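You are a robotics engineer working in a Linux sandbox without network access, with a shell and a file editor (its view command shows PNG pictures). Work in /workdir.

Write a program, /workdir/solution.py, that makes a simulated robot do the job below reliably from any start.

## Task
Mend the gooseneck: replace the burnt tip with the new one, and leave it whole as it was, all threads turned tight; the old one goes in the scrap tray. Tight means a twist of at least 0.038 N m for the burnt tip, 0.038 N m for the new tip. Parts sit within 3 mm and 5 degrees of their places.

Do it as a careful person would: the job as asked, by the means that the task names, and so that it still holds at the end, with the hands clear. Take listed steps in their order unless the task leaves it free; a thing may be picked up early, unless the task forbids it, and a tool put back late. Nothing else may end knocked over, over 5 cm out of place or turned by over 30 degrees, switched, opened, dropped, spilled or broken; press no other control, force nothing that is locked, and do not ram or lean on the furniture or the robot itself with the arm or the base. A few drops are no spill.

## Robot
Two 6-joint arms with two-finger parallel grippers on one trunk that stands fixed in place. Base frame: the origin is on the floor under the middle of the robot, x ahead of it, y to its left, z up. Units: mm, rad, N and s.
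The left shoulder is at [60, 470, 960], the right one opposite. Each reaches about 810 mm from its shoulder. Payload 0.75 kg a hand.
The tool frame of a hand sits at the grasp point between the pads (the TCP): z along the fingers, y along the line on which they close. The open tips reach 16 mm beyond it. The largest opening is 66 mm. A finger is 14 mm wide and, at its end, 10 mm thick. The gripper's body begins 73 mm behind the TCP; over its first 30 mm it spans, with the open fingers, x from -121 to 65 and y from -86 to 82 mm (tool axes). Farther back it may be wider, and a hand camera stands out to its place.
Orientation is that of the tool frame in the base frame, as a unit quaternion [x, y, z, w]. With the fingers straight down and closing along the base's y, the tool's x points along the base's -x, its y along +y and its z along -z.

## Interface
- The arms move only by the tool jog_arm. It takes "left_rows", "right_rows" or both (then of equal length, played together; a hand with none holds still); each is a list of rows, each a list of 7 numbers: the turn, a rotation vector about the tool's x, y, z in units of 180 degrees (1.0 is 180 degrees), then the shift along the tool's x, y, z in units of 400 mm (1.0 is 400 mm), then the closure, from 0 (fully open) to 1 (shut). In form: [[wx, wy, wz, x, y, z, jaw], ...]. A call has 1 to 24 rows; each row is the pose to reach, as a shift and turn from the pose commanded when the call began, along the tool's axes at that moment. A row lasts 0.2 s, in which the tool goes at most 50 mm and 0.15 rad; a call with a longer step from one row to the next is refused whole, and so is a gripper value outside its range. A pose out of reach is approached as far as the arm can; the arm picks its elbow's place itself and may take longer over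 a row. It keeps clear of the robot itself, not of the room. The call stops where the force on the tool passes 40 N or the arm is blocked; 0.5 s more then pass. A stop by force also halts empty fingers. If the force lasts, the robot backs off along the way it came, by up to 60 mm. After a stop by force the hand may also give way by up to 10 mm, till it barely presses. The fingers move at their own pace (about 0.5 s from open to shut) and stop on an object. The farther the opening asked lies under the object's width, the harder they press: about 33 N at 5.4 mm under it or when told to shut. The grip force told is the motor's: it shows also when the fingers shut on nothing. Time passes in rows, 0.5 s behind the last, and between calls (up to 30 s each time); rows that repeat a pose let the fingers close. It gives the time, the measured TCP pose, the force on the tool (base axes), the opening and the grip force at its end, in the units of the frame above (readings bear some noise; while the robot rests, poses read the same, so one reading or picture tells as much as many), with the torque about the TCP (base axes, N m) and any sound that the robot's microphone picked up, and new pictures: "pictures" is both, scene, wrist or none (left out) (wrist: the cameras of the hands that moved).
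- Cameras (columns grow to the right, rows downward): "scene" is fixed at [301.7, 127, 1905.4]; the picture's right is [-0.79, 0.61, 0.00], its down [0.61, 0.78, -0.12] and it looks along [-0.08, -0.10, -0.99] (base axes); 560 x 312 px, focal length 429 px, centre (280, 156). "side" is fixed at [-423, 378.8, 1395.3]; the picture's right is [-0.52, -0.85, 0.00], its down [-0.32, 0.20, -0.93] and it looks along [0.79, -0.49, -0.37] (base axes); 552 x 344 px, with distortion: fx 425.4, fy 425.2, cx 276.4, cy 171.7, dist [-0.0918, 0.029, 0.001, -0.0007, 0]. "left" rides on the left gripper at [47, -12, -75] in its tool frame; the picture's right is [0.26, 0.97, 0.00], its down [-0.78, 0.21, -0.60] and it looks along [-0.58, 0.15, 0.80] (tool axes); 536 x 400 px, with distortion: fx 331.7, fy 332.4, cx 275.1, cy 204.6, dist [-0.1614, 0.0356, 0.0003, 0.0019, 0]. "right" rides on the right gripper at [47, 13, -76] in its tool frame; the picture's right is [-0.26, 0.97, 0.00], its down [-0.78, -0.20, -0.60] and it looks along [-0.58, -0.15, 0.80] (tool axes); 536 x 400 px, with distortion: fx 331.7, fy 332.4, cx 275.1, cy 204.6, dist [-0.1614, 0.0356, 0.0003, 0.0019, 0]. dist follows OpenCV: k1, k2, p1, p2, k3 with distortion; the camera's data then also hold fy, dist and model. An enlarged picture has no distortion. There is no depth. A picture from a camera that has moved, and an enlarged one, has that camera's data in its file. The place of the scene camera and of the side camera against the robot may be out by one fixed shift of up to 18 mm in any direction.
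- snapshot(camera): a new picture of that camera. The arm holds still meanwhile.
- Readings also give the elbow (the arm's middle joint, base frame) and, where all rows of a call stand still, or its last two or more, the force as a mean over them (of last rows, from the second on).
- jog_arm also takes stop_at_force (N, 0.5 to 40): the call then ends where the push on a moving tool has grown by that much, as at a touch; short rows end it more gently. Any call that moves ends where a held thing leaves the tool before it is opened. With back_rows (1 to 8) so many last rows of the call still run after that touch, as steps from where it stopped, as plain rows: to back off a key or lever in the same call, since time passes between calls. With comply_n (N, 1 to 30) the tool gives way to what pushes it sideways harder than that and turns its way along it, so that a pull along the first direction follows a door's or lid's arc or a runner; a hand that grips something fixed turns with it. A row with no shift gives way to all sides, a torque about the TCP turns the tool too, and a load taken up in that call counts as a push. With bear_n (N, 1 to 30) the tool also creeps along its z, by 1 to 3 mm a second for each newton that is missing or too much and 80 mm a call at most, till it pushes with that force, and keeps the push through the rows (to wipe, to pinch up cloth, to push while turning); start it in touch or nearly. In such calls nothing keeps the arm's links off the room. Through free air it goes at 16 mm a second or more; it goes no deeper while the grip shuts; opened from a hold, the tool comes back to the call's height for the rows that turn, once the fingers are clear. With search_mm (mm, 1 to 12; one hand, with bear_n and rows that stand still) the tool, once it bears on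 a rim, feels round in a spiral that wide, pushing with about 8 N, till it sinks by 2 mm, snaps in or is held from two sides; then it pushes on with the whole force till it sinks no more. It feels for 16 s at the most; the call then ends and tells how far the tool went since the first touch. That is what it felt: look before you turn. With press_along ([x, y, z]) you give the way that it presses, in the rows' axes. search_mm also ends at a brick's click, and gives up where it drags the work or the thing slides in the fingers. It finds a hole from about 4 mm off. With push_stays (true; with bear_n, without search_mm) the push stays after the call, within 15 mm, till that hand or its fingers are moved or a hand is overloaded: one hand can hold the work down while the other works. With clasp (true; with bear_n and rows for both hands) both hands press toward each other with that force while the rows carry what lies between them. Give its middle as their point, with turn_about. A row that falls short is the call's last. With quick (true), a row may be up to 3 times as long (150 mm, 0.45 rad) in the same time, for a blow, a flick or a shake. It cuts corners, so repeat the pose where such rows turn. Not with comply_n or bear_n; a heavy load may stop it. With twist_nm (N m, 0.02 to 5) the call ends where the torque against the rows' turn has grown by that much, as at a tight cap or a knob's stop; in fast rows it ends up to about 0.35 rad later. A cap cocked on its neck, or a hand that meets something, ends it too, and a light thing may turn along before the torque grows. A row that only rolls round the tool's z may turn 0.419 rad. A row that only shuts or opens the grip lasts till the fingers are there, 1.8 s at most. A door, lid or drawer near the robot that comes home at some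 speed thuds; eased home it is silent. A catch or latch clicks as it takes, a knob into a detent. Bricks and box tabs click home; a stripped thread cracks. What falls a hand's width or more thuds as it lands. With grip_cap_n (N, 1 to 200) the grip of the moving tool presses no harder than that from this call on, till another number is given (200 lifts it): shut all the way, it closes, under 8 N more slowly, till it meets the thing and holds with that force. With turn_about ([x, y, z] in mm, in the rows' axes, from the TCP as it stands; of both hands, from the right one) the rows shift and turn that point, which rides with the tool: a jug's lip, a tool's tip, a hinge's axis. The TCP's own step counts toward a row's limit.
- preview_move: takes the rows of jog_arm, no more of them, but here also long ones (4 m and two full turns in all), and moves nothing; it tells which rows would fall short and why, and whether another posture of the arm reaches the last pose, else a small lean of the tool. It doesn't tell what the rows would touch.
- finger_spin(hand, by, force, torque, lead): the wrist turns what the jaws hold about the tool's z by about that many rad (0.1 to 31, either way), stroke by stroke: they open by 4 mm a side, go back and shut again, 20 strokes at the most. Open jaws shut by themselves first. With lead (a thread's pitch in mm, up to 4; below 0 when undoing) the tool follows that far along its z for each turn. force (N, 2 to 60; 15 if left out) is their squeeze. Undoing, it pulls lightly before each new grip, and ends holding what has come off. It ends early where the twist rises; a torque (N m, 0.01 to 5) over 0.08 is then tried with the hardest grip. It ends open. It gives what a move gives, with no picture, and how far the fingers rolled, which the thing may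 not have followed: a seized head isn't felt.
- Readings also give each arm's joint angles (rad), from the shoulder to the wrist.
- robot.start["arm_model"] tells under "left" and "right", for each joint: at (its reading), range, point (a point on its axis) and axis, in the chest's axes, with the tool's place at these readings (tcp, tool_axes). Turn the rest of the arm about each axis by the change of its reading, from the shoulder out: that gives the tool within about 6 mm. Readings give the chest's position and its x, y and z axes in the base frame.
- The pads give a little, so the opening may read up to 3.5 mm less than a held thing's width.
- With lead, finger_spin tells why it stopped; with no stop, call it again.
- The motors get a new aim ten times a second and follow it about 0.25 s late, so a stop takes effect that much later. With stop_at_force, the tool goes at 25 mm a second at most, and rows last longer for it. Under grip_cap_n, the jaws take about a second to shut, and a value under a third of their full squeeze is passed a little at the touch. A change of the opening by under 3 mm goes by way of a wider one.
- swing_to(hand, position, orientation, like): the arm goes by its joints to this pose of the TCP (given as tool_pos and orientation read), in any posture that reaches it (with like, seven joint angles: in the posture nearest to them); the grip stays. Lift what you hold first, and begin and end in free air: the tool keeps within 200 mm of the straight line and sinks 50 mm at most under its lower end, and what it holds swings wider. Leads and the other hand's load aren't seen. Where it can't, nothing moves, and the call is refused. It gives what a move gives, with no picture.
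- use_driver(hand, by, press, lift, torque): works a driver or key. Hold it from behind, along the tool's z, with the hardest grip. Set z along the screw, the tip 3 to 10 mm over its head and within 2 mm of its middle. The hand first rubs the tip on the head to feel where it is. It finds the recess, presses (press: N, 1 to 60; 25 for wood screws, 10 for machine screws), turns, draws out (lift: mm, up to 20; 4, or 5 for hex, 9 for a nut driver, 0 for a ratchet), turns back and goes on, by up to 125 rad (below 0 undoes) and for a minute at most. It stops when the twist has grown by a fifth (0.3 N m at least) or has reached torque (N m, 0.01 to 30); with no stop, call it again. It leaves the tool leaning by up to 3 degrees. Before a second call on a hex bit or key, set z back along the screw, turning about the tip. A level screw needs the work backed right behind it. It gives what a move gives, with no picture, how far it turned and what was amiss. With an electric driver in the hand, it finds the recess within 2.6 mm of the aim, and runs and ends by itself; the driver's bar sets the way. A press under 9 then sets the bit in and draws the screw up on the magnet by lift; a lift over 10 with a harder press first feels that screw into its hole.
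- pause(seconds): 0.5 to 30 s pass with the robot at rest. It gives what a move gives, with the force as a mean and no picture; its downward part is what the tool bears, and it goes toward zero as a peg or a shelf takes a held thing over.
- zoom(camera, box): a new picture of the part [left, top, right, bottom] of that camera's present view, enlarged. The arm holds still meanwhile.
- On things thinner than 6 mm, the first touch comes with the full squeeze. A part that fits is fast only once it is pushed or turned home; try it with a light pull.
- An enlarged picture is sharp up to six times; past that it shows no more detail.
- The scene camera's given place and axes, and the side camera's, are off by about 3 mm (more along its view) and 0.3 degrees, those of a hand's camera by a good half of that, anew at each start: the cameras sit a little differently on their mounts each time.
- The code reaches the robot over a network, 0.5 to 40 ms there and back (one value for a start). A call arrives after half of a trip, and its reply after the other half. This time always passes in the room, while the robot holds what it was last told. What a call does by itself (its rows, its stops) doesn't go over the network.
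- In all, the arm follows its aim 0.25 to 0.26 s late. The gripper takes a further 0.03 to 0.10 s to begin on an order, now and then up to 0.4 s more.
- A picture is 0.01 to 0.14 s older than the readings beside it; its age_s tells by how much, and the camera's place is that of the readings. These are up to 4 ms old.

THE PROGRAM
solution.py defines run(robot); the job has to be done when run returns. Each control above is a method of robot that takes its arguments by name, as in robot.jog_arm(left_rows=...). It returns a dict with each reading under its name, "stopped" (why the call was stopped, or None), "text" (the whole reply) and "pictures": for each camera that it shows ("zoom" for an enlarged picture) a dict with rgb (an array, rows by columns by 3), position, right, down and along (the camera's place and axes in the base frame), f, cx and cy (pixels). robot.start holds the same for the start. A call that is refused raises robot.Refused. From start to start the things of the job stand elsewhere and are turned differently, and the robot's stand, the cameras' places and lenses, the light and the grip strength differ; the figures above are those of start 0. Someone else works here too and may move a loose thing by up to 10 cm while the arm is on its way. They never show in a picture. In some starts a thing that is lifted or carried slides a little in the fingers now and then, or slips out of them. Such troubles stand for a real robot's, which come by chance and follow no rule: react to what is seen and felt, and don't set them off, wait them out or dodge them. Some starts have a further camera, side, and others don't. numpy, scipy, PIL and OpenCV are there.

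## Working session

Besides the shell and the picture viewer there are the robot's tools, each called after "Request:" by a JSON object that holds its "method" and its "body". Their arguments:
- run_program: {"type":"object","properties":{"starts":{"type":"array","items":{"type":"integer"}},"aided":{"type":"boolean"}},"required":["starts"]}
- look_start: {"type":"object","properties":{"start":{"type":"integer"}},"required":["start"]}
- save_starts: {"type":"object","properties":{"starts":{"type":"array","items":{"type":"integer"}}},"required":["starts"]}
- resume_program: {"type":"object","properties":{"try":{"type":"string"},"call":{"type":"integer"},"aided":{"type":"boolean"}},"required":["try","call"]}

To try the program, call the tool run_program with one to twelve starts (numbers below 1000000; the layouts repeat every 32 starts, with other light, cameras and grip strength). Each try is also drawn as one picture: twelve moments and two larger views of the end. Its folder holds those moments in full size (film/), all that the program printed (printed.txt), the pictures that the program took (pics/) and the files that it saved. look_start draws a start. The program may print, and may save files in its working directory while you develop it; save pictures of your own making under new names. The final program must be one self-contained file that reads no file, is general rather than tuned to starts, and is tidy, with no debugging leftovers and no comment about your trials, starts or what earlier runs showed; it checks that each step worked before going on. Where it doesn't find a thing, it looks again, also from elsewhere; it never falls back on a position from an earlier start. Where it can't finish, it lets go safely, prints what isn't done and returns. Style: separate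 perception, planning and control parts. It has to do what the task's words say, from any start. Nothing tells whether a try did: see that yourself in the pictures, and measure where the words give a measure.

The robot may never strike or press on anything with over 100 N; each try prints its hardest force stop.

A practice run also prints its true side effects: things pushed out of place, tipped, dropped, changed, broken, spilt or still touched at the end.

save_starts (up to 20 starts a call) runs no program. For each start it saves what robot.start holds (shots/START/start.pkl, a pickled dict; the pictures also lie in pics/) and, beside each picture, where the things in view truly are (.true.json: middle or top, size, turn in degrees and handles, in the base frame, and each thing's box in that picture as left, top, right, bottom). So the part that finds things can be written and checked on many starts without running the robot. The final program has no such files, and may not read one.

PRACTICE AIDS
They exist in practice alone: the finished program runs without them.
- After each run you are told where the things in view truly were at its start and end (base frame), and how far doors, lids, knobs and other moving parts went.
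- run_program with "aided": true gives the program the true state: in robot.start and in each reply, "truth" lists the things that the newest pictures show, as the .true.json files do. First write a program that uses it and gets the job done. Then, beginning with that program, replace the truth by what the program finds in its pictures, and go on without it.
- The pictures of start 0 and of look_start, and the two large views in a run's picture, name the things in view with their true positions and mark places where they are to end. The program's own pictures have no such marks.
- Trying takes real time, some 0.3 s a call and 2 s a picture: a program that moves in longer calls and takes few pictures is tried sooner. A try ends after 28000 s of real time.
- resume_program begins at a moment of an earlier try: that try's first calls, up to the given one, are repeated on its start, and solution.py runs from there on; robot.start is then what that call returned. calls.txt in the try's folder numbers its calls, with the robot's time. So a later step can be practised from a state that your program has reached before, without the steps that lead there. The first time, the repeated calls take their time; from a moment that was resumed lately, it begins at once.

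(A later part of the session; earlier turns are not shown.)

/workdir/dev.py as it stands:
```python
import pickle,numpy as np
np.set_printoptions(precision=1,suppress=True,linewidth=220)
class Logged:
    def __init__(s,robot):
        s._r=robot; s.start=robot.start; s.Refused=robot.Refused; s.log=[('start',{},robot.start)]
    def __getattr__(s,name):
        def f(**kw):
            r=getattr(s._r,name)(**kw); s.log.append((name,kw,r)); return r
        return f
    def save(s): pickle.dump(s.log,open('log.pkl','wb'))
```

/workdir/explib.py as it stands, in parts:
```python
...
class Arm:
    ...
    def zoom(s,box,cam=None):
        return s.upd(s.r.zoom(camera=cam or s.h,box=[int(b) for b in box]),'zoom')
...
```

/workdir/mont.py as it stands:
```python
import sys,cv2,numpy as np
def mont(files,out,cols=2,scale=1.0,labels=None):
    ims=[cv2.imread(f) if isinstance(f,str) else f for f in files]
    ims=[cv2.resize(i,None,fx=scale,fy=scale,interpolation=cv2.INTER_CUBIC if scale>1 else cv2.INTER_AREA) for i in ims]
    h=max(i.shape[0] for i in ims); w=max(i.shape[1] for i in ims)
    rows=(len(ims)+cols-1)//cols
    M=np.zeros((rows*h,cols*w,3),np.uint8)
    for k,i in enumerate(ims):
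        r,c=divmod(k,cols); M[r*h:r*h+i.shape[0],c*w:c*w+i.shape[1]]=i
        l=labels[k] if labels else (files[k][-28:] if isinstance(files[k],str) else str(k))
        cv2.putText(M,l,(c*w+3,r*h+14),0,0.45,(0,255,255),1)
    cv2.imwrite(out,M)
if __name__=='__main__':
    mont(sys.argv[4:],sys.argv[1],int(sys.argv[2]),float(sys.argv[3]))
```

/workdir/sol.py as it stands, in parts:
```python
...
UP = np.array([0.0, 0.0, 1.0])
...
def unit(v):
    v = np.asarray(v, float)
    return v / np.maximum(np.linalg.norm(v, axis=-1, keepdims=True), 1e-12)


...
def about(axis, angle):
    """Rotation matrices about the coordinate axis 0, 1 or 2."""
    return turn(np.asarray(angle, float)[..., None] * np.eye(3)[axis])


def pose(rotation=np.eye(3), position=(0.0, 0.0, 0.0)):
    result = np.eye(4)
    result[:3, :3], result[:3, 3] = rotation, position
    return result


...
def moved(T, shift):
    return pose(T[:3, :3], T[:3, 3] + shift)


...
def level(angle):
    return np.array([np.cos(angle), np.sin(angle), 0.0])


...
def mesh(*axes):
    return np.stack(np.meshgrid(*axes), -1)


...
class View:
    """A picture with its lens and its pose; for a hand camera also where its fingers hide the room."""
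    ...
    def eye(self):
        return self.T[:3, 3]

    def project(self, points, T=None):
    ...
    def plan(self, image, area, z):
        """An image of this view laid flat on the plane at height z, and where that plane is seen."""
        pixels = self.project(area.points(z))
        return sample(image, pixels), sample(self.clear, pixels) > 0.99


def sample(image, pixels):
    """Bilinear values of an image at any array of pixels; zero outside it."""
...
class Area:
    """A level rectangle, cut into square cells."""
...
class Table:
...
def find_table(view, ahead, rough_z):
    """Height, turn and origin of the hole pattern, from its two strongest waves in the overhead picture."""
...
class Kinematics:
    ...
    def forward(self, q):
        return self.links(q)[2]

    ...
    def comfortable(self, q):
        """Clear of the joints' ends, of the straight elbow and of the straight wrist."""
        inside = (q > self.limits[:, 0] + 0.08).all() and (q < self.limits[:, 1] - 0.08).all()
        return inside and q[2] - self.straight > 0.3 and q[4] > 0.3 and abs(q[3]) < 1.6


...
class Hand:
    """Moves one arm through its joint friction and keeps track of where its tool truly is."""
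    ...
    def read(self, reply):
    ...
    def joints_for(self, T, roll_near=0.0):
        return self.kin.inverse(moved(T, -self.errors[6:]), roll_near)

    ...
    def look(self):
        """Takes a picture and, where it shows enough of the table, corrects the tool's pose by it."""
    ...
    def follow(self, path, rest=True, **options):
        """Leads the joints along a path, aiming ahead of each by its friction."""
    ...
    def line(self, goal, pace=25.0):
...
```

```bash
cd /workdir; grep -h look runs/017_*/printed.txt | sed 's/np.[a-z0-9]*//g' | cut -c1-170; python3 mont.py v/a.png 4 0.62 $(for s in 32 38 49 40; do ls runs/017_start$s/pics/*.png | tail -5 | head -4; done)
```

```text
look True ((602), 1283, (0.09703043088299343)) [-11.    5.    2.2] [  1.1  -1.7  -1.1 -16.4   2.5  11.8] [-12.6   6.8   1.1]
look True ((640), 1051, (0.09637814455692303)) [ 0.3  0.9 -0.1] [  4.5  -3.   -1.3 -12.2   3.5  16.4] [-10.3   6.2   0.4]
look True ((544), 1161, (0.1031318428121609)) [-0.5 -0.4  0.4] [  7.6  -0.8  -6.7 -16.7   8.9  17.7] [-10.1   6.    0.5]
look True ((520), 841, (0.09238803746173194)) [-0.  -0.6 -0.4] [  4.5  -5.9   3.2 -14.    0.2  15.6] [-10.9   6.1   0.5]
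look True ((500), 1205, (0.08776088687237156)) [  1.  -14.3  -2.9] [-40.5   2.5   9.   16.4  24.9  18. ] [-1.8 -3.9 -0.7]
look True ((685), 1165, (0.08826685207871715)) [0.6 3.8 0.4] [-21.8 -10.8   0.9  19.2  44.1  38.5] [ 6.6 -3.8 -7.7]
look True ((491), 1134, (0.11271504350330905)) [-3. -1.  1.] [-13.7 -10.3   8.5  24.9  36.4  47.6] [ 7.1 -7.  -4.4]
look True ((493), 899, (0.10712641970842607)) [ 0.3 -0.  -0.8] [-13.6  -8.2   9.8  25.1  33.9  46.4] [ 7.2 -7.4 -4. ]
look True ((512), 1182, (0.0990693992070831)) [-0.2  4.3  4.5] [ 39.5  -3.2   1.4 -61.1  -3.  -12. ] [-4.5  0.7  3.3]
look True ((549), 1090, (0.11930517045577634)) [-2.3 -0.  -0.9] [ 31.2  11.1  -6.9 -63.6  -9.5 -19.2] [-4.8  6.1  6.9]
look True ((402), 1061, (0.11123333958488607)) [ 1.  -2.   0.4] [ 20.4   0.1   1.  -59.8  -6.  -32.2] [1.2 5.8 4. ]
look True ((372), 847, (0.10316038911614346)) [-0.3  0.3  0.5] [ 20.4  -1.5   1.6 -61.8  -4.8 -30.9] [1.5 6.  3.9]
look True ((525), 1248, (0.09973441124295926)) [-8.1 15.3  2.8] [ 1.2  2.7 -1.4 64.8 -4.2 -9.3] [0.3 6.  3. ]
look True ((585), 1093, (0.08928190594736662)) [-1.4 -3.2  0.6] [-17.9  -4.    6.8  58.6  -0.5 -28.4] [-2.9 11.4  3.3]
look True ((484), 1131, (0.097736843549972)) [-0.4  1.8 -0.4] [-17.5  -1.2   0.8  59.7  -2.5 -31.2] [-3.9 11.6  2.2]
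look True ((457), 886, (0.11003446566698057)) [-0.  -0.6  0.3] [-18.4  -0.4   0.6  60.7  -2.2 -32.7] [-4.1 11.1  2.6]
```

View /workdir/v/a.png

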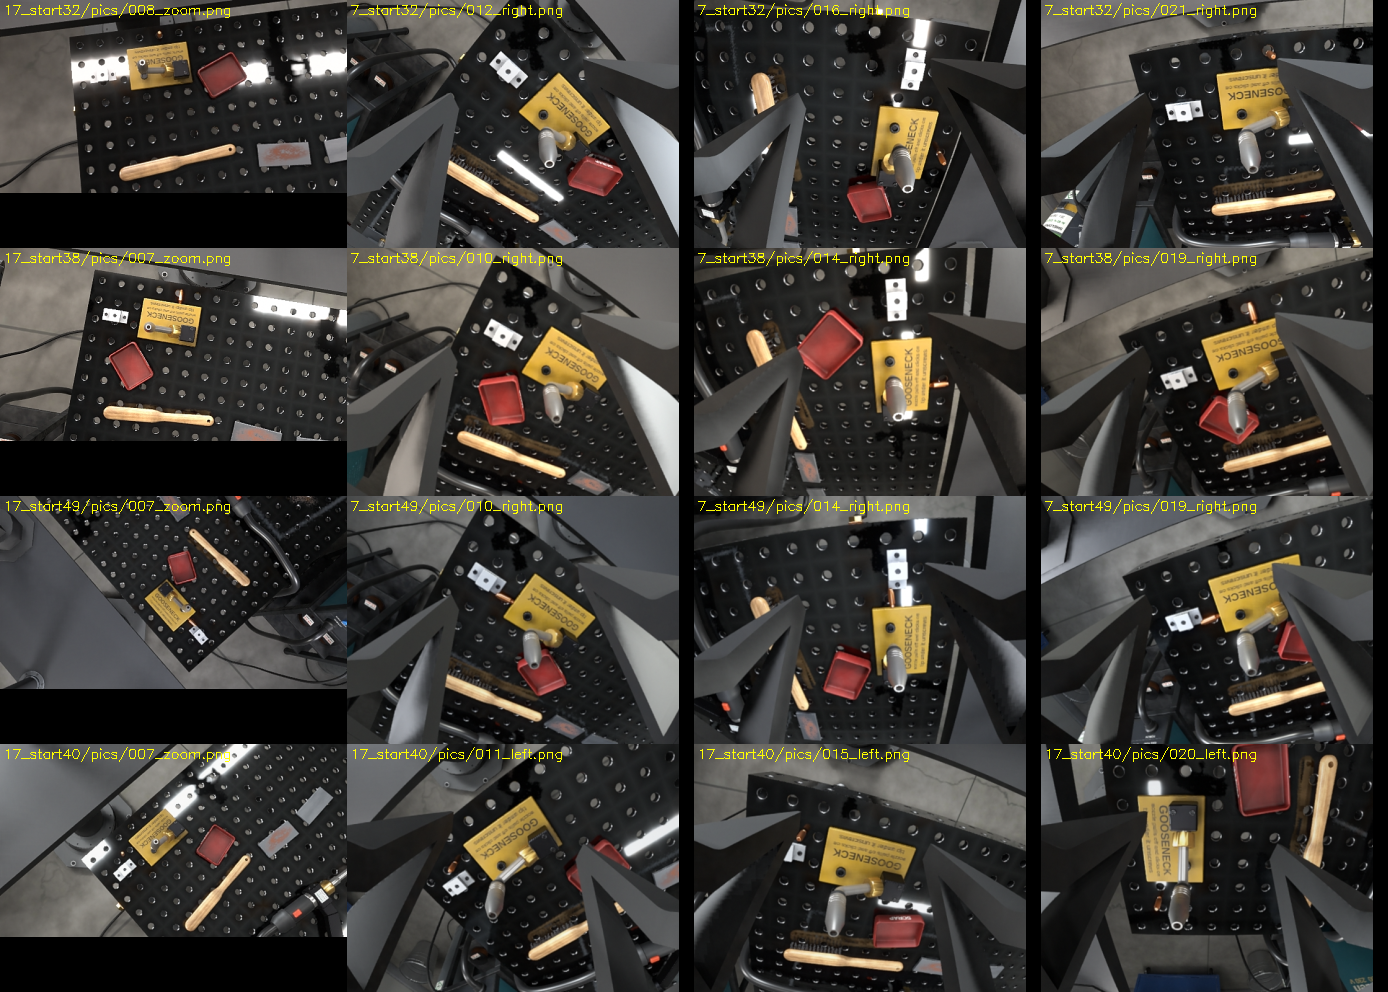

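```bash
cd /workdir; cat > t_shape.py <<'EOF'
from sol import *
import pickle,mont,json
np.set_printoptions(precision=2,suppress=True,linewidth=200)
def load(run):
    return pickle.load(open(f'runs/{run}/log.pkl','rb'))
# orthographic-like cuts through the gooseneck's mid plane from wrist views
def wrist_views(run,side):
    log=load(run); start=log[0][2]
    class R: pass
    r=R(); r.start=start; tb=Table(850.,np.zeros(2),0.); h=Hand(r,side,tb); out=[]
    for name,kw,rep in log[1:]:
        if side+'_joint angles' in rep: h.read(rep)
        if name=='snapshot' and kw['camera']==side:
            r.snapshot=lambda camera,rep=rep:rep
            out.append(h.look())
    return out
if __name__=='__main__':
    ims=[]
    for run,side,A in (('017_start32','right',[350,0]),('017_start40','left',[400,50]),('017_start38','right',[350,-150])):
        V=wrist_views(run,side)
        for v in V:
            if abs(v.eye[0]-A[0])>95:
                P=mesh(np.arange(-40,130,.4),np.arange(170,-5,-.4)); P=np.dstack([np.full(P.shape[:2],A[0]),P[...,0]+A[1],P[...,1]+850])
                im=sample(v.rgb,v.project(P))[...,::-1].astype(np.uint8).copy()
                for y in range(-40,130,20): cv2.line(im,(int((y+40)/.4),0),(int((y+40)/.4),999),(0,255,0) if y==0 else (0,110,0))
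                for z in range(0,170,20): cv2.line(im,(0,int((170-z)/.4)),(999,int((170-z)/.4)),(0,110,0))
                ims.append(im)
    ims=ims[:3]
    v=wrist_views('017_start40','left')[-1]
    for z in (858,865,900):
        ar=Area(np.array([400-100,50-140.]),np.array([400+70,50+130.]),.5); im=v.plan(v.rgb,ar,z)[0][...,::-1].astype(np.uint8).copy()
        for x in range(-100,70,20): cv2.line(im,((x+100)*2,0),((x+100)*2,999),(0,255,0) if x==0 else (0,110,0))
        for y in range(-140,130,20): cv2.line(im,(0,(y+140)*2),(999,(y+140)*2),(0,255,0) if y==0 else (0,110,0))
        ims.append(im)
    mont.mont(ims,'v/a.png',3)
EOF
python3 t_shape.py
```

```text
(no output)
```

View /workdir/v/a.png

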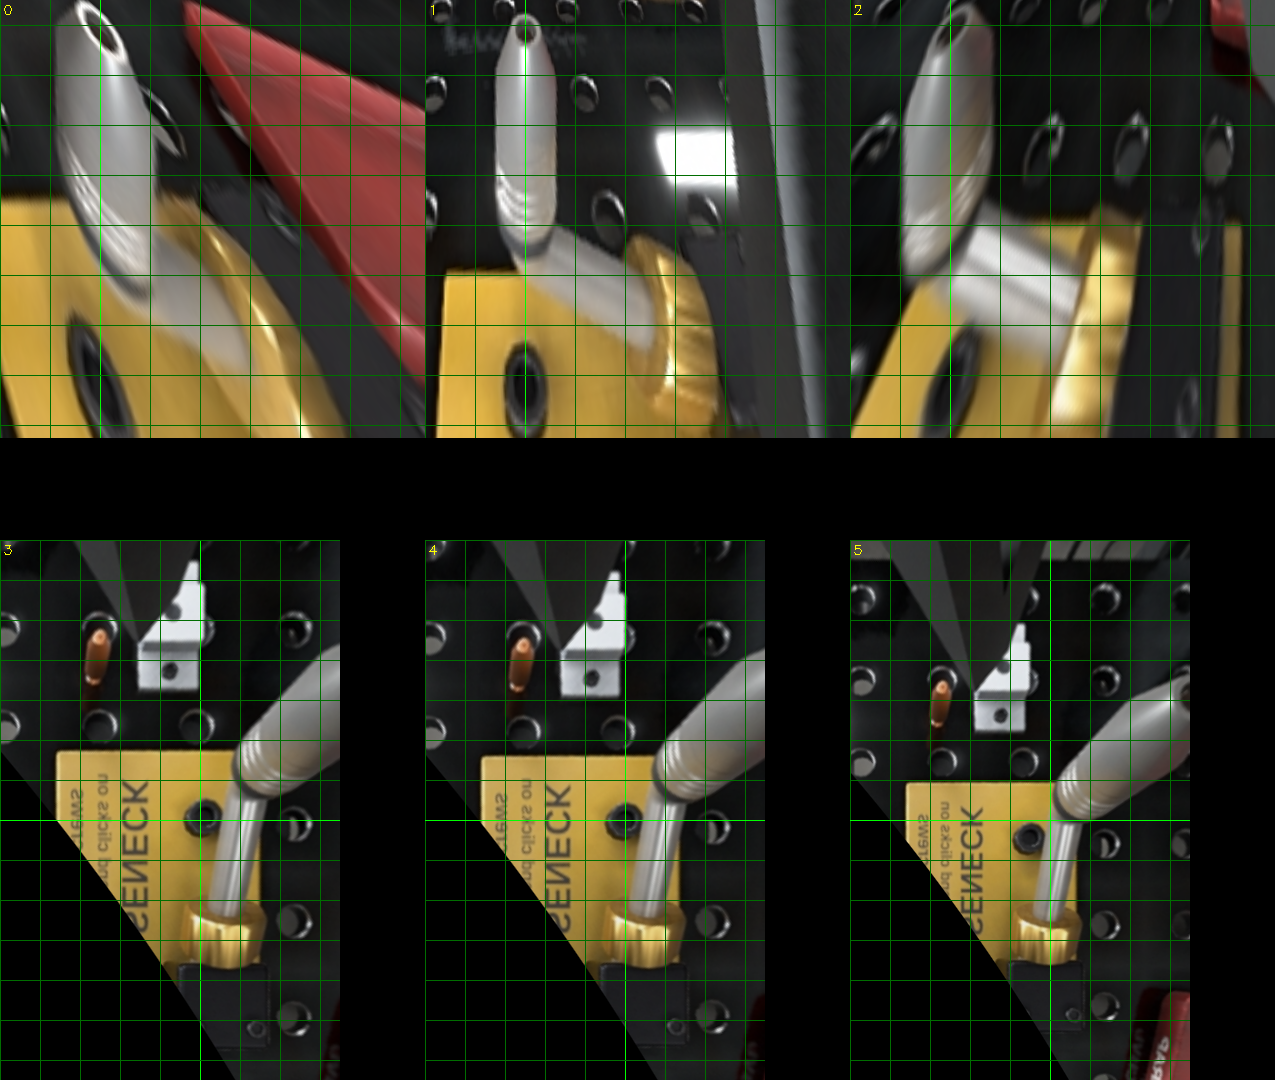

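```bash
cd /workdir; cat > t_prof.py <<'EOF'
from sol import *
import pickle,mont,json
np.set_printoptions(precision=2,suppress=True,linewidth=200)
def cut(v,A,z0,z1,half,res=0.1,lab=2):
    u=unit(np.cross(UP,np.r_[A,0]-v.eye*[1,1,0]))
    P=mesh(np.arange(-half,half,res),np.arange(z1,z0,-res)); X=np.r_[A,0]+P[...,:1]*u+P[...,1:]*UP
    im=np.clip(255*(sample(v.rgb,v.project(X))/255)**.6,0,255)[...,::-1].astype(np.uint8).copy()
    for z in range(int(z0),int(z1),lab):
        y=int((z1-z)/res); cv2.line(im,(0,y),(20 if z%10 else 60,y),(0,255,0)); 
        if z%10==0: cv2.putText(im,str(z),(2,y-2),0,.4,(0,0,255))
    for x in range(-half,half,2): cv2.line(im,(int((x+half)/res),0),(int((x+half)/res),10 if x else 30),(0,255,0))
    return im
ims=[]
log=pickle.load(open('runs/011_start5/log.pkl','rb')); S=[r for t,r in log if t=='side']
ims.append(cut(View(S[0]['pictures']['zoom']),[350,-100],940,1010,20))
log=pickle.load(open('runs/014_start5/log.pkl','rb')); S=[r for t,r in log if t=='side']
ims.append(cut(View(S[1]['pictures']['zoom']),[350,-100],925,995,20))
ims.append(cut(View(S[0]['pictures']['zoom']),[350,-100],960,1030,20))
log=pickle.load(open('runs/015_start5/log.pkl','rb')); S=[r for t,r in log if t=='side']
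ims.append(cut(View(S[1]['pictures']['zoom']),[350,-100],925,1010,20,res=.1214))
mont.mont(ims,'v/a.png',4)
import glob
mont.mont(sorted(glob.glob('runs/010_start5/pics/*zoom.png'))[-6:]+sorted(glob.glob('runs/003_start17/pics/003_zoom.png')),'v/b.png',4,0.7)
EOF
python3 t_prof.py
```

```text
(no output)
```

View /workdir/v/a.png

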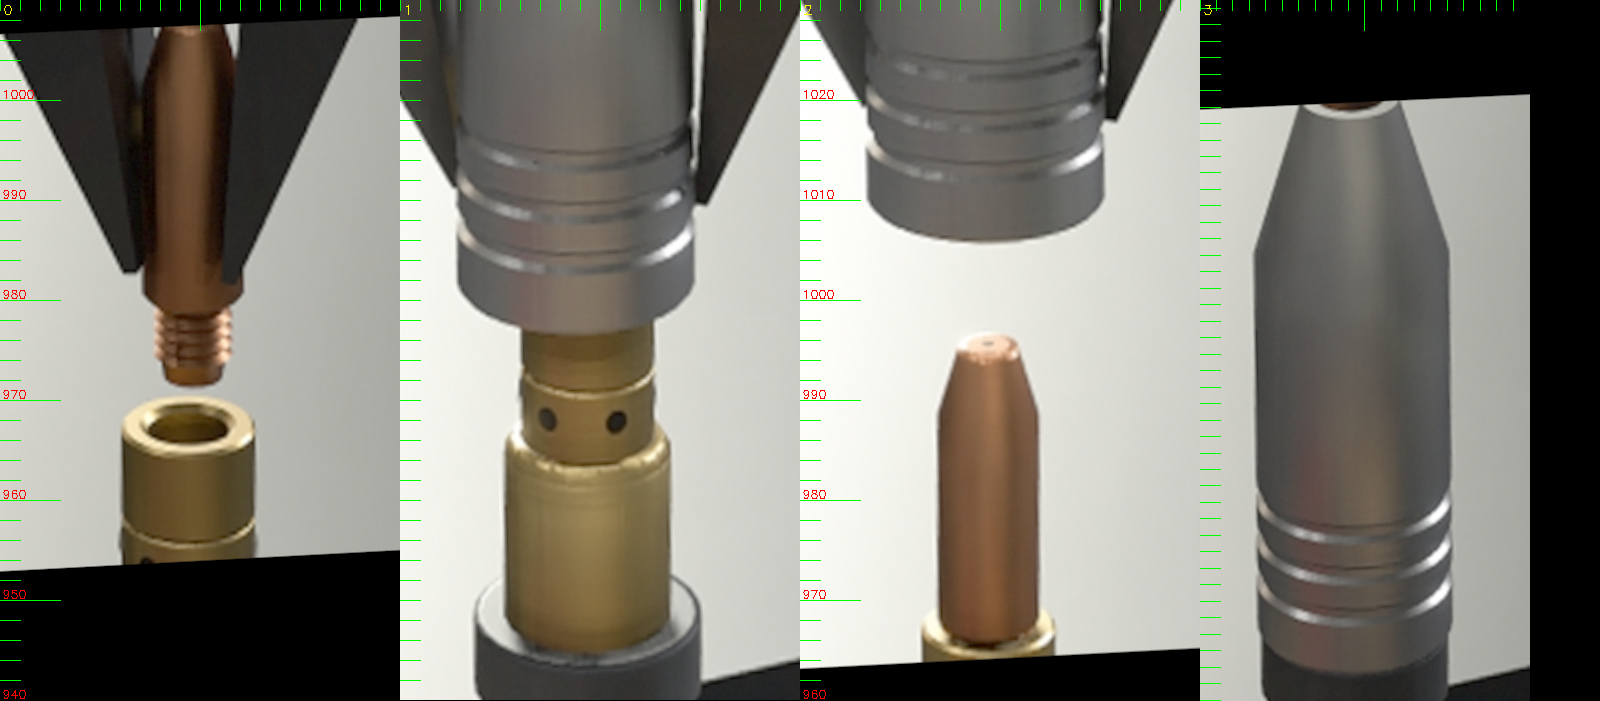

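View /workdir/v/b.png

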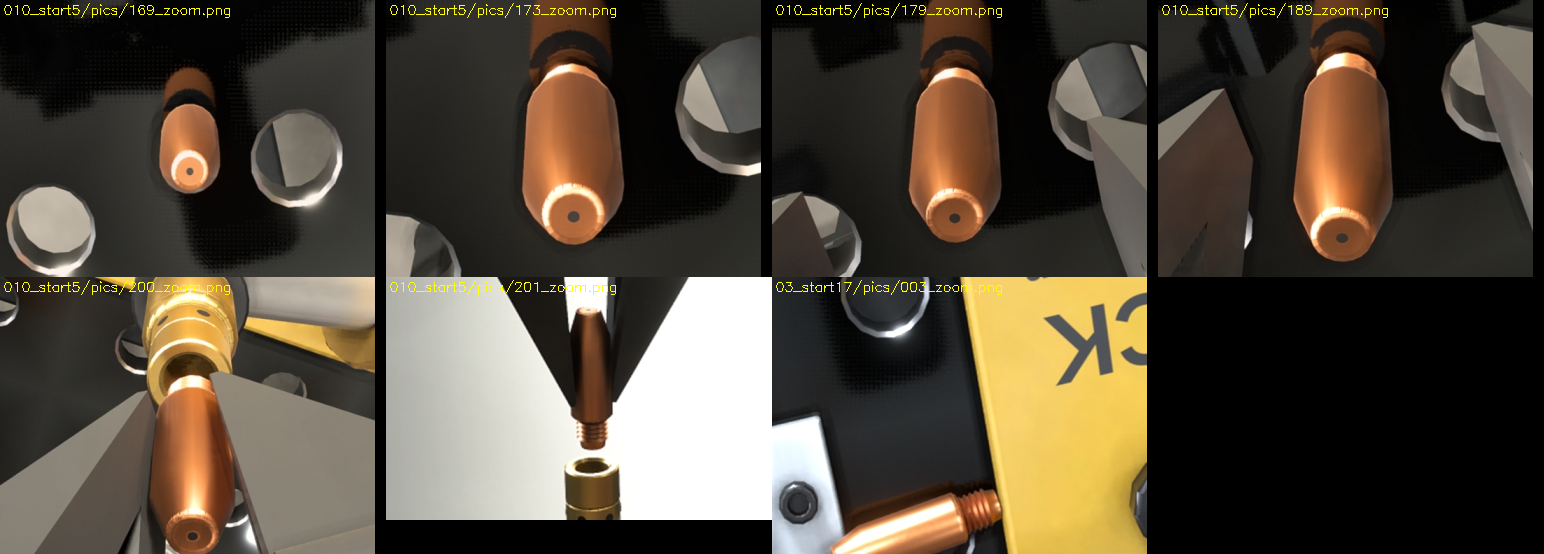

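```bash
cd /workdir; cat > solution.py <<'EOF'
import sys; sys.path.insert(0,'/workdir')
from sol import *
from dev import *
REC=[]
def run(robot):
    robot=Logged(robot)
    try: go(robot)
    finally: robot.save(); pickle.dump(REC,open('rec.pkl','wb'))
def fol(h,path):
    q0=h.q; hd=h.follow(path); e=h.q-path[-1]
    REC.append(dict(side=h.side,q0=q0,goal=path[-1],q=h.q,read=h.reading_q,aim=h.aim,heading=hd,sag=h.sag.copy(),slack=h.slack.copy()))
def jmove(h,q):
    n=int(abs(q-h.q).max()/0.1)+1; fol(h,list(np.linspace(h.q,q,n+1)[1:]))
def anchor(h,q):
    T=h.kin.forward(q)
    h.read(h.robot.swing_to(hand=h.side,position=[float(x) for x in T[:3,3]],orientation=[float(x) for x in Rotation.from_matrix(T[:3,:3]).as_quat()])); h.aim=q
def zoom(h,v,p,half):
    c=v.project(p); r=half*v.focal[0]/np.linalg.norm(p-v.eye); r=np.array([r*1.34,r]); c=np.clip(c,r,v.size-r)
    h.robot.zoom(camera=h.side,box=[int(x) for x in (*(c-r),*(c+r))])
def viewq(h,p,az):
    best=None
    for d in (230,280,330):
      for el in (0.9,1.1,0.7):
        for da in (0,.3,-.3,.6,-.6,1,-1,1.5,-1.5):
            R=about(2,az+da)@about(1,np.pi+(el-0.93)); eye=p-d*(R@h.mount[:3,2]); T=pose(R,eye-R@h.mount[:3,3]); q=h.joints_for(T)
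            if h.kin.comfortable(q) and T[2,3]>h.table.z+195: return q
def go(robot):
    tb=find_table(View(robot.start['pictures']['scene']),np.array([500,0,0.]),860.)
    H={s:Hand(robot,s,tb) for s in ('left','right')}
    for s,h in H.items(): anchor(h,np.array([0,-0.33,1.59,0,1.9,0]))
    r=robot.snapshot(camera='scene')
    from truth import truth
    th={t['name']:t for t in r['truth']}
    n=np.array(th['push-on nozzle']['centre']); v=View(r['pictures']['scene'])
    c=v.project(n*[1,1,0]+[30,50,850]); w=v.size/2.4; c=np.clip(c,[w[0]/2,w[1]],v.size-[w[0]/2,w[1]])
    for k in (-1,0): r=robot.zoom(camera='scene',box=[int(x) for x in (c[0]-w[0]/2,c[1]+k*w[1],c[0]+w[0]/2,c[1]+(k+1)*w[1])]); th.update({t['name']:t for t in r['truth']})
    h=H['right' if n[1]<=0 else 'left']
    az=np.arctan2(*(n-h.kin.shoulder)[1::-1])
    for da in (-.8,.8):
        q=viewq(h,n,az+da); jmove(h,q); v=h.look(); print('look',v.aligned,end=' '); zoom(h,v,n,55)
        th.update({t['name']:t for t in robot.log[-2][2]['truth']})
    if 'new tip' in th:
        t=np.array(th['new tip']['centre']); az=np.arctan2(*(t-h.kin.shoulder)[1::-1])
        for da in (.8,-.8):
            q=viewq(h,t,az+da)
            if q is not None: jmove(h,q); v=h.look(); print('look',v.aligned,end=' '); zoom(h,v,t,35)
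    rng=np.random.default_rng(1); p=h.kin.shoulder+level(az)*470; p[2]=tb.z+200; T=pose(about(2,az)@about(1,np.pi),p); jmove(h,h.joints_for(T))
    for k in range(8): fol(h,h.line(moved(T,rng.normal(size=3)*(2 if k%2 else 7))))
EOF
```

```text
(no output)
```

Request:
{"method": "run_program", "body": {"starts": [33,36,39,41,42,43,54,57], "aided": true}}

```text
start 33: the program ran to its end; ended at 37 s after 27 calls; force stops 0; side effects: none; picture: runs/018_start33/film.png
truly, at the start (base frame, mm): new tip middle [415.0, -130.0, 868.0], turned -104.0 degrees; push-on nozzle middle [350.0, -200.0, 975.0], turned -90.0 degrees; burnt tip middle [350.0, -200.0, 986.0], turned -90.0 degrees; scrap top [326.0, 44.0, 854.0], turned -73.0 degrees; scrap tray middle [326.0, 44.0, 862.0], turned -73.0 degrees; wire brush middle [560.0, -150.0, 870.0], turned -85.0 degrees
truly, at the end (base frame, mm): new tip middle [415.0, -130.0, 868.0], turned -104.0 degrees; push-on nozzle middle [350.0, -200.0, 975.0], turned -90.0 degrees; scrap top [326.0, 44.0, 854.0], turned -73.0 degrees; wire brush middle [560.0, -150.0, 870.0], turned -85.0 degrees; scrap tray middle [326.0, 44.0, 862.0], turned -73.0 degrees; steel test strip middle [575.0, 100.0, 853.0], turned -95.0 degrees; torch trigger middle [739.0, -35.0, 903.0], slid to -0.0 (shut 0.0, open 3.0); welding torch middle [849.0, 67.0, 877.0], turned -30.0 degrees
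truly, parts that move: torch trigger slides from 0 (shut) to 3 (open) mm: -0 at the start, -0 to -0 on the way, -0 at the end
look True look True look True look True

start 36: the program ran to its end; ended at 34 s after 26 calls; force stops 0; side effects: none; picture: runs/018_start36/film.png
truly, at the start (base frame, mm): new tip middle [463.0, 30.0, 868.0], turned 169.0 degrees; push-on nozzle middle [350.0, -100.0, 975.0], turned -90.0 degrees; burnt tip middle [350.0, -100.0, 986.0], turned -90.0 degrees; scrap top [393.0, 112.0, 854.0], turned -85.0 degrees; scrap tray middle [393.0, 112.0, 862.0], turned -85.0 degrees; wire brush middle [560.0, -50.0, 870.0], turned -85.0 degrees; steel test strip middle [575.0, 200.0, 853.0], turned -95.0 degrees
truly, at the end (base frame, mm): new tip middle [463.0, 30.0, 868.0], turned 169.0 degrees; push-on nozzle middle [350.0, -100.0, 975.0], turned -90.0 degrees; burnt tip middle [350.0, -100.0, 986.0], turned -90.0 degrees; scrap top [393.0, 112.0, 854.0], turned -85.0 degrees; wire brush middle [560.0, -50.0, 870.0], turned -85.0 degrees; scrap tray middle [393.0, 112.0, 862.0], turned -85.0 degrees; steel test strip middle [580.0, 360.0, 853.0], turned -87.0 degrees; steel test strip middle [575.0, 200.0, 853.0], turned -95.0 degrees
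truly, parts that move: torch trigger slides from 0 (shut) to 3 (open) mm: -0 at the start, -0 to -0 on the way, -0 at the end
look True look True look True look True

start 39: the program ran to its end; ended at 35 s after 27 calls; force stops 0; side effects: none; picture: runs/018_start39/film.png
truly, at the start (base frame, mm): new tip middle [453.0, -152.0, 868.0], turned 175.0 degrees; push-on nozzle middle [350.0, -200.0, 975.0], turned -90.0 degrees; burnt tip middle [350.0, -200.0, 986.0], turned -90.0 degrees; scrap top [419.0, -74.0, 854.0], turned -76.0 degrees; wire brush middle [560.0, -150.0, 870.0], turned -85.0 degrees; scrap tray middle [419.0, -74.0, 862.0], turned -76.0 degrees
truly, at the end (base frame, mm): new tip middle [453.0, -152.0, 868.0], turned 175.0 degrees; push-on nozzle middle [350.0, -200.0, 975.0], turned -90.0 degrees; scrap top [419.0, -74.0, 854.0], turned -76.0 degrees; wire brush middle [560.0, -150.0, 870.0], turned -85.0 degrees; scrap tray middle [419.0, -74.0, 862.0], turned -76.0 degrees; torch trigger middle [739.0, -35.0, 903.0], slid to -0.0 (shut 0.0, open 3.0); steel test strip middle [575.0, 100.0, 853.0], turned -95.0 degrees; welding torch middle [849.0, 67.0, 877.0], turned -30.0 degrees
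truly, parts that move: torch trigger slides from 0 (shut) to 3 (open) mm: -0 at the start, -0 to -0 on the way, -0 at the end
look True look True look True look True

start 41: the program ran to its end; ended at 36 s after 26 calls; force stops 0; side effects: none; picture: runs/018_start41/film.png
truly, at the start (base frame, mm): new tip middle [413.0, 59.0, 868.0], turned 98.0 degrees; push-on nozzle middle [350.0, 100.0, 975.0], turned -90.0 degrees; scrap top [449.0, 176.0, 854.0], turned -177.0 degrees; scrap tray middle [449.0, 176.0, 862.0], turned -177.0 degrees; wire brush middle [560.0, 150.0, 870.0], turned -85.0 degrees
truly, at the end (base frame, mm): new tip middle [413.0, 59.0, 868.0], turned 98.0 degrees; push-on nozzle middle [350.0, 100.0, 975.0], turned -90.0 degrees; scrap top [449.0, 176.0, 854.0], turned -177.0 degrees; scrap tray middle [449.0, 176.0, 862.0], turned -177.0 degrees; wire brush middle [560.0, 150.0, 870.0], turned -85.0 degrees; steel test strip middle [575.0, 400.0, 853.0], turned -95.0 degrees
truly, parts that move: torch trigger slides from 0 (shut) to 3 (open) mm: -0 at the start, -0 to -0 on the way, -0 at the end
look True look True look True look True

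start 42: the program ran to its end; ended at 36 s after 27 calls; force stops 0; side effects: none; picture: runs/018_start42/film.png
truly, at the start (base frame, mm): new tip middle [370.0, -218.0, 876.0], turned 111.0 degrees; push-on nozzle middle [400.0, -250.0, 975.0], turned -90.0 degrees; burnt tip middle [400.0, -250.0, 986.0], turned -90.0 degrees; scrap top [464.0, -40.0, 854.0], turned -94.0 degrees; wire brush middle [610.0, -200.0, 870.0], turned -85.0 degrees
truly, at the end (base frame, mm): new tip middle [370.0, -218.0, 876.0], turned 111.0 degrees; push-on nozzle middle [400.0, -250.0, 975.0], turned -90.0 degrees; scrap top [464.0, -40.0, 854.0], turned -94.0 degrees; scrap tray middle [464.0, -40.0, 862.0], turned -94.0 degrees; wire brush middle [610.0, -200.0, 870.0], turned -85.0 degrees; steel test strip middle [625.0, 50.0, 853.0], turned -95.0 degrees; torch trigger middle [789.0, -85.0, 903.0], slid to -0.0 (shut 0.0, open 3.0); steel test strip middle [630.0, 210.0, 853.0], turned -87.0 degrees; welding torch middle [899.0, 17.0, 877.0], turned -30.0 degrees
truly, parts that move: torch trigger slides from 0 (shut) to 3 (open) mm: -0 at the start, -0 to -0 on the way, -0 at the end
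look True look True look True look True

start 43: the program ran to its end; ended at 34 s after 26 calls; force stops 0; side effects: none; picture: runs/018_start43/film.png
truly, at the start (base frame, mm): new tip middle [402.0, -12.0, 855.0], turned -91.0 degrees; push-on nozzle middle [350.0, -100.0, 975.0], turned -90.0 degrees; burnt tip middle [350.0, -100.0, 986.0], turned -90.0 degrees; scrap top [290.0, 116.0, 854.0], turned -95.0 degrees; scrap tray middle [290.0, 116.0, 862.0], turned -95.0 degrees; wire brush middle [560.0, -50.0, 870.0], turned -85.0 degrees; steel test strip middle [575.0, 200.0, 853.0], turned -95.0 degrees
truly, at the end (base frame, mm): new tip middle [402.0, -12.0, 855.0], turned -91.0 degrees; push-on nozzle middle [350.0, -100.0, 975.0], turned -90.0 degrees; burnt tip middle [350.0, -100.0, 986.0], turned -90.0 degrees; scrap top [290.0, 116.0, 854.0], turned -95.0 degrees; scrap tray middle [290.0, 116.0, 862.0], turned -95.0 degrees; wire brush middle [560.0, -50.0, 870.0], turned -85.0 degrees; steel test strip middle [575.0, 200.0, 853.0], turned -95.0 degrees; steel test strip middle [580.0, 360.0, 853.0], turned -87.0 degrees
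truly, parts that move: torch trigger slides from 0 (shut) to 3 (open) mm: -0 at the start, -0 to -0 on the way, -0 at the end
look True look True look True look True

start 54: the program ran to its end; ended at 35 s after 26 calls; force stops 0; side effects: none; picture: runs/018_start54/film.png
truly, at the start (base frame, mm): new tip middle [403.0, -113.0, 855.0], turned -81.0 degrees; push-on nozzle middle [350.0, -100.0, 975.0], turned -90.0 degrees; burnt tip middle [350.0, -100.0, 986.0], turned -90.0 degrees; scrap top [328.0, 138.0, 854.0], turned -57.0 degrees; wire brush middle [560.0, -50.0, 870.0], turned -85.0 degrees; steel test strip middle [580.0, 360.0, 853.0], turned -87.0 degrees; scrap tray middle [328.0, 138.0, 862.0], turned -57.0 degrees
truly, at the end (base frame, mm): new tip middle [403.0, -113.0, 855.0], turned -81.0 degrees; push-on nozzle middle [350.0, -100.0, 975.0], turned -90.0 degrees; burnt tip middle [350.0, -100.0, 986.0], turned -90.0 degrees; scrap top [328.0, 138.0, 854.0], turned -57.0 degrees; wire brush middle [560.0, -50.0, 870.0], turned -85.0 degrees; scrap tray middle [328.0, 138.0, 862.0], turned -57.0 degrees; torch trigger middle [739.0, 65.0, 903.0], slid to -0.0 (shut 0.0, open 3.0); steel test strip middle [575.0, 200.0, 853.0], turned -95.0 degrees; steel test strip middle [580.0, 360.0, 853.0], turned -87.0 degrees
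truly, parts that move: torch trigger slides from 0 (shut) to 3 (open) mm: -0 at the start, -0 to -0 on the way, -0 at the end
look True look True look True look True

start 57: the program ran to its end; ended at 34 s after 26 calls; force stops 0; side effects: none; picture: runs/018_start57/film.png
truly, at the start (base frame, mm): new tip middle [339.0, 89.0, 868.0], turned 155.0 degrees; push-on nozzle middle [350.0, -50.0, 975.0], turned -90.0 degrees; burnt tip middle [350.0, -50.0, 986.0], turned -90.0 degrees; scrap top [446.0, 93.0, 854.0], turned -81.0 degrees; scrap tray middle [446.0, 93.0, 862.0], turned -81.0 degrees; wire brush middle [560.0, 0.0, 870.0], turned -85.0 degrees
truly, at the end (base frame, mm): new tip middle [339.0, 89.0, 868.0], turned 155.0 degrees; push-on nozzle middle [350.0, -50.0, 975.0], turned -90.0 degrees; burnt tip middle [350.0, -50.0, 986.0], turned -90.0 degrees; scrap top [446.0, 93.0, 854.0], turned -81.0 degrees; scrap tray middle [446.0, 93.0, 862.0], turned -81.0 degrees; wire brush middle [560.0, 0.0, 870.0], turned -85.0 degrees; steel test strip middle [580.0, 410.0, 853.0], turned -87.0 degrees
look True look True look True look True
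```

```bash
cd /workdir; ls; ls src runs; wc -l src/*.py; cat build.py dev.py truth.py
```

```text
__pycache__
build.py
dev.py
explib.py
fing.py
grid.py
grid2.py
kin.py
mont.py
old
pics
runs
shots
sol.py
solution.py
src
start0
t_kin.py
t_prof.py
t_shape.py
t_table.py
truth.py
v
runs:
003_start17
004_start5
005_start5
006_start5
007_start5
008_start5
009_start5
010_start5
011_start5
012_start5
013_start5
014_start5
015_start5
016_start32
016_start38
016_start40
016_start49
017_start32
017_start38
017_start40
017_start49
018_start33
018_start36
018_start39
018_start41
018_start42
018_start43
018_start54
018_start57

src:
a_geometry.py
b_view.py
c_table.py
d_edges.py
k_kin.py
m_hand.py
   93 src/a_geometry.py
   94 src/b_view.py
  156 src/c_table.py
   57 src/d_edges.py
   55 src/k_kin.py
  127 src/m_hand.py
  582 total
import glob
open('/workdir/sol.py','w').write('\n\n'.join(open(f).read() for f in sorted(glob.glob('/workdir/src/*.py'))))
import pickle,numpy as np
np.set_printoptions(precision=1,suppress=True,linewidth=220)
class Logged:
    def __init__(s,robot):
        s._r=robot; s.start=robot.start; s.Refused=robot.Refused; s.log=[('start',{},robot.start)]
    def __getattr__(s,name):
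        def f(**kw):
            r=getattr(s._r,name)(**kw); s.log.append((name,kw,r)); return r
        return f
    def save(s): pickle.dump(s.log,open('log.pkl','wb'))
import json,glob,numpy as np
def truth(i):
    th={}
    for f in glob.glob(f'/workdir/shots/{i%32}/pics/*.true.json'):
        for t in json.load(open(f))['things']: th[t['name']]=t
    return th
```

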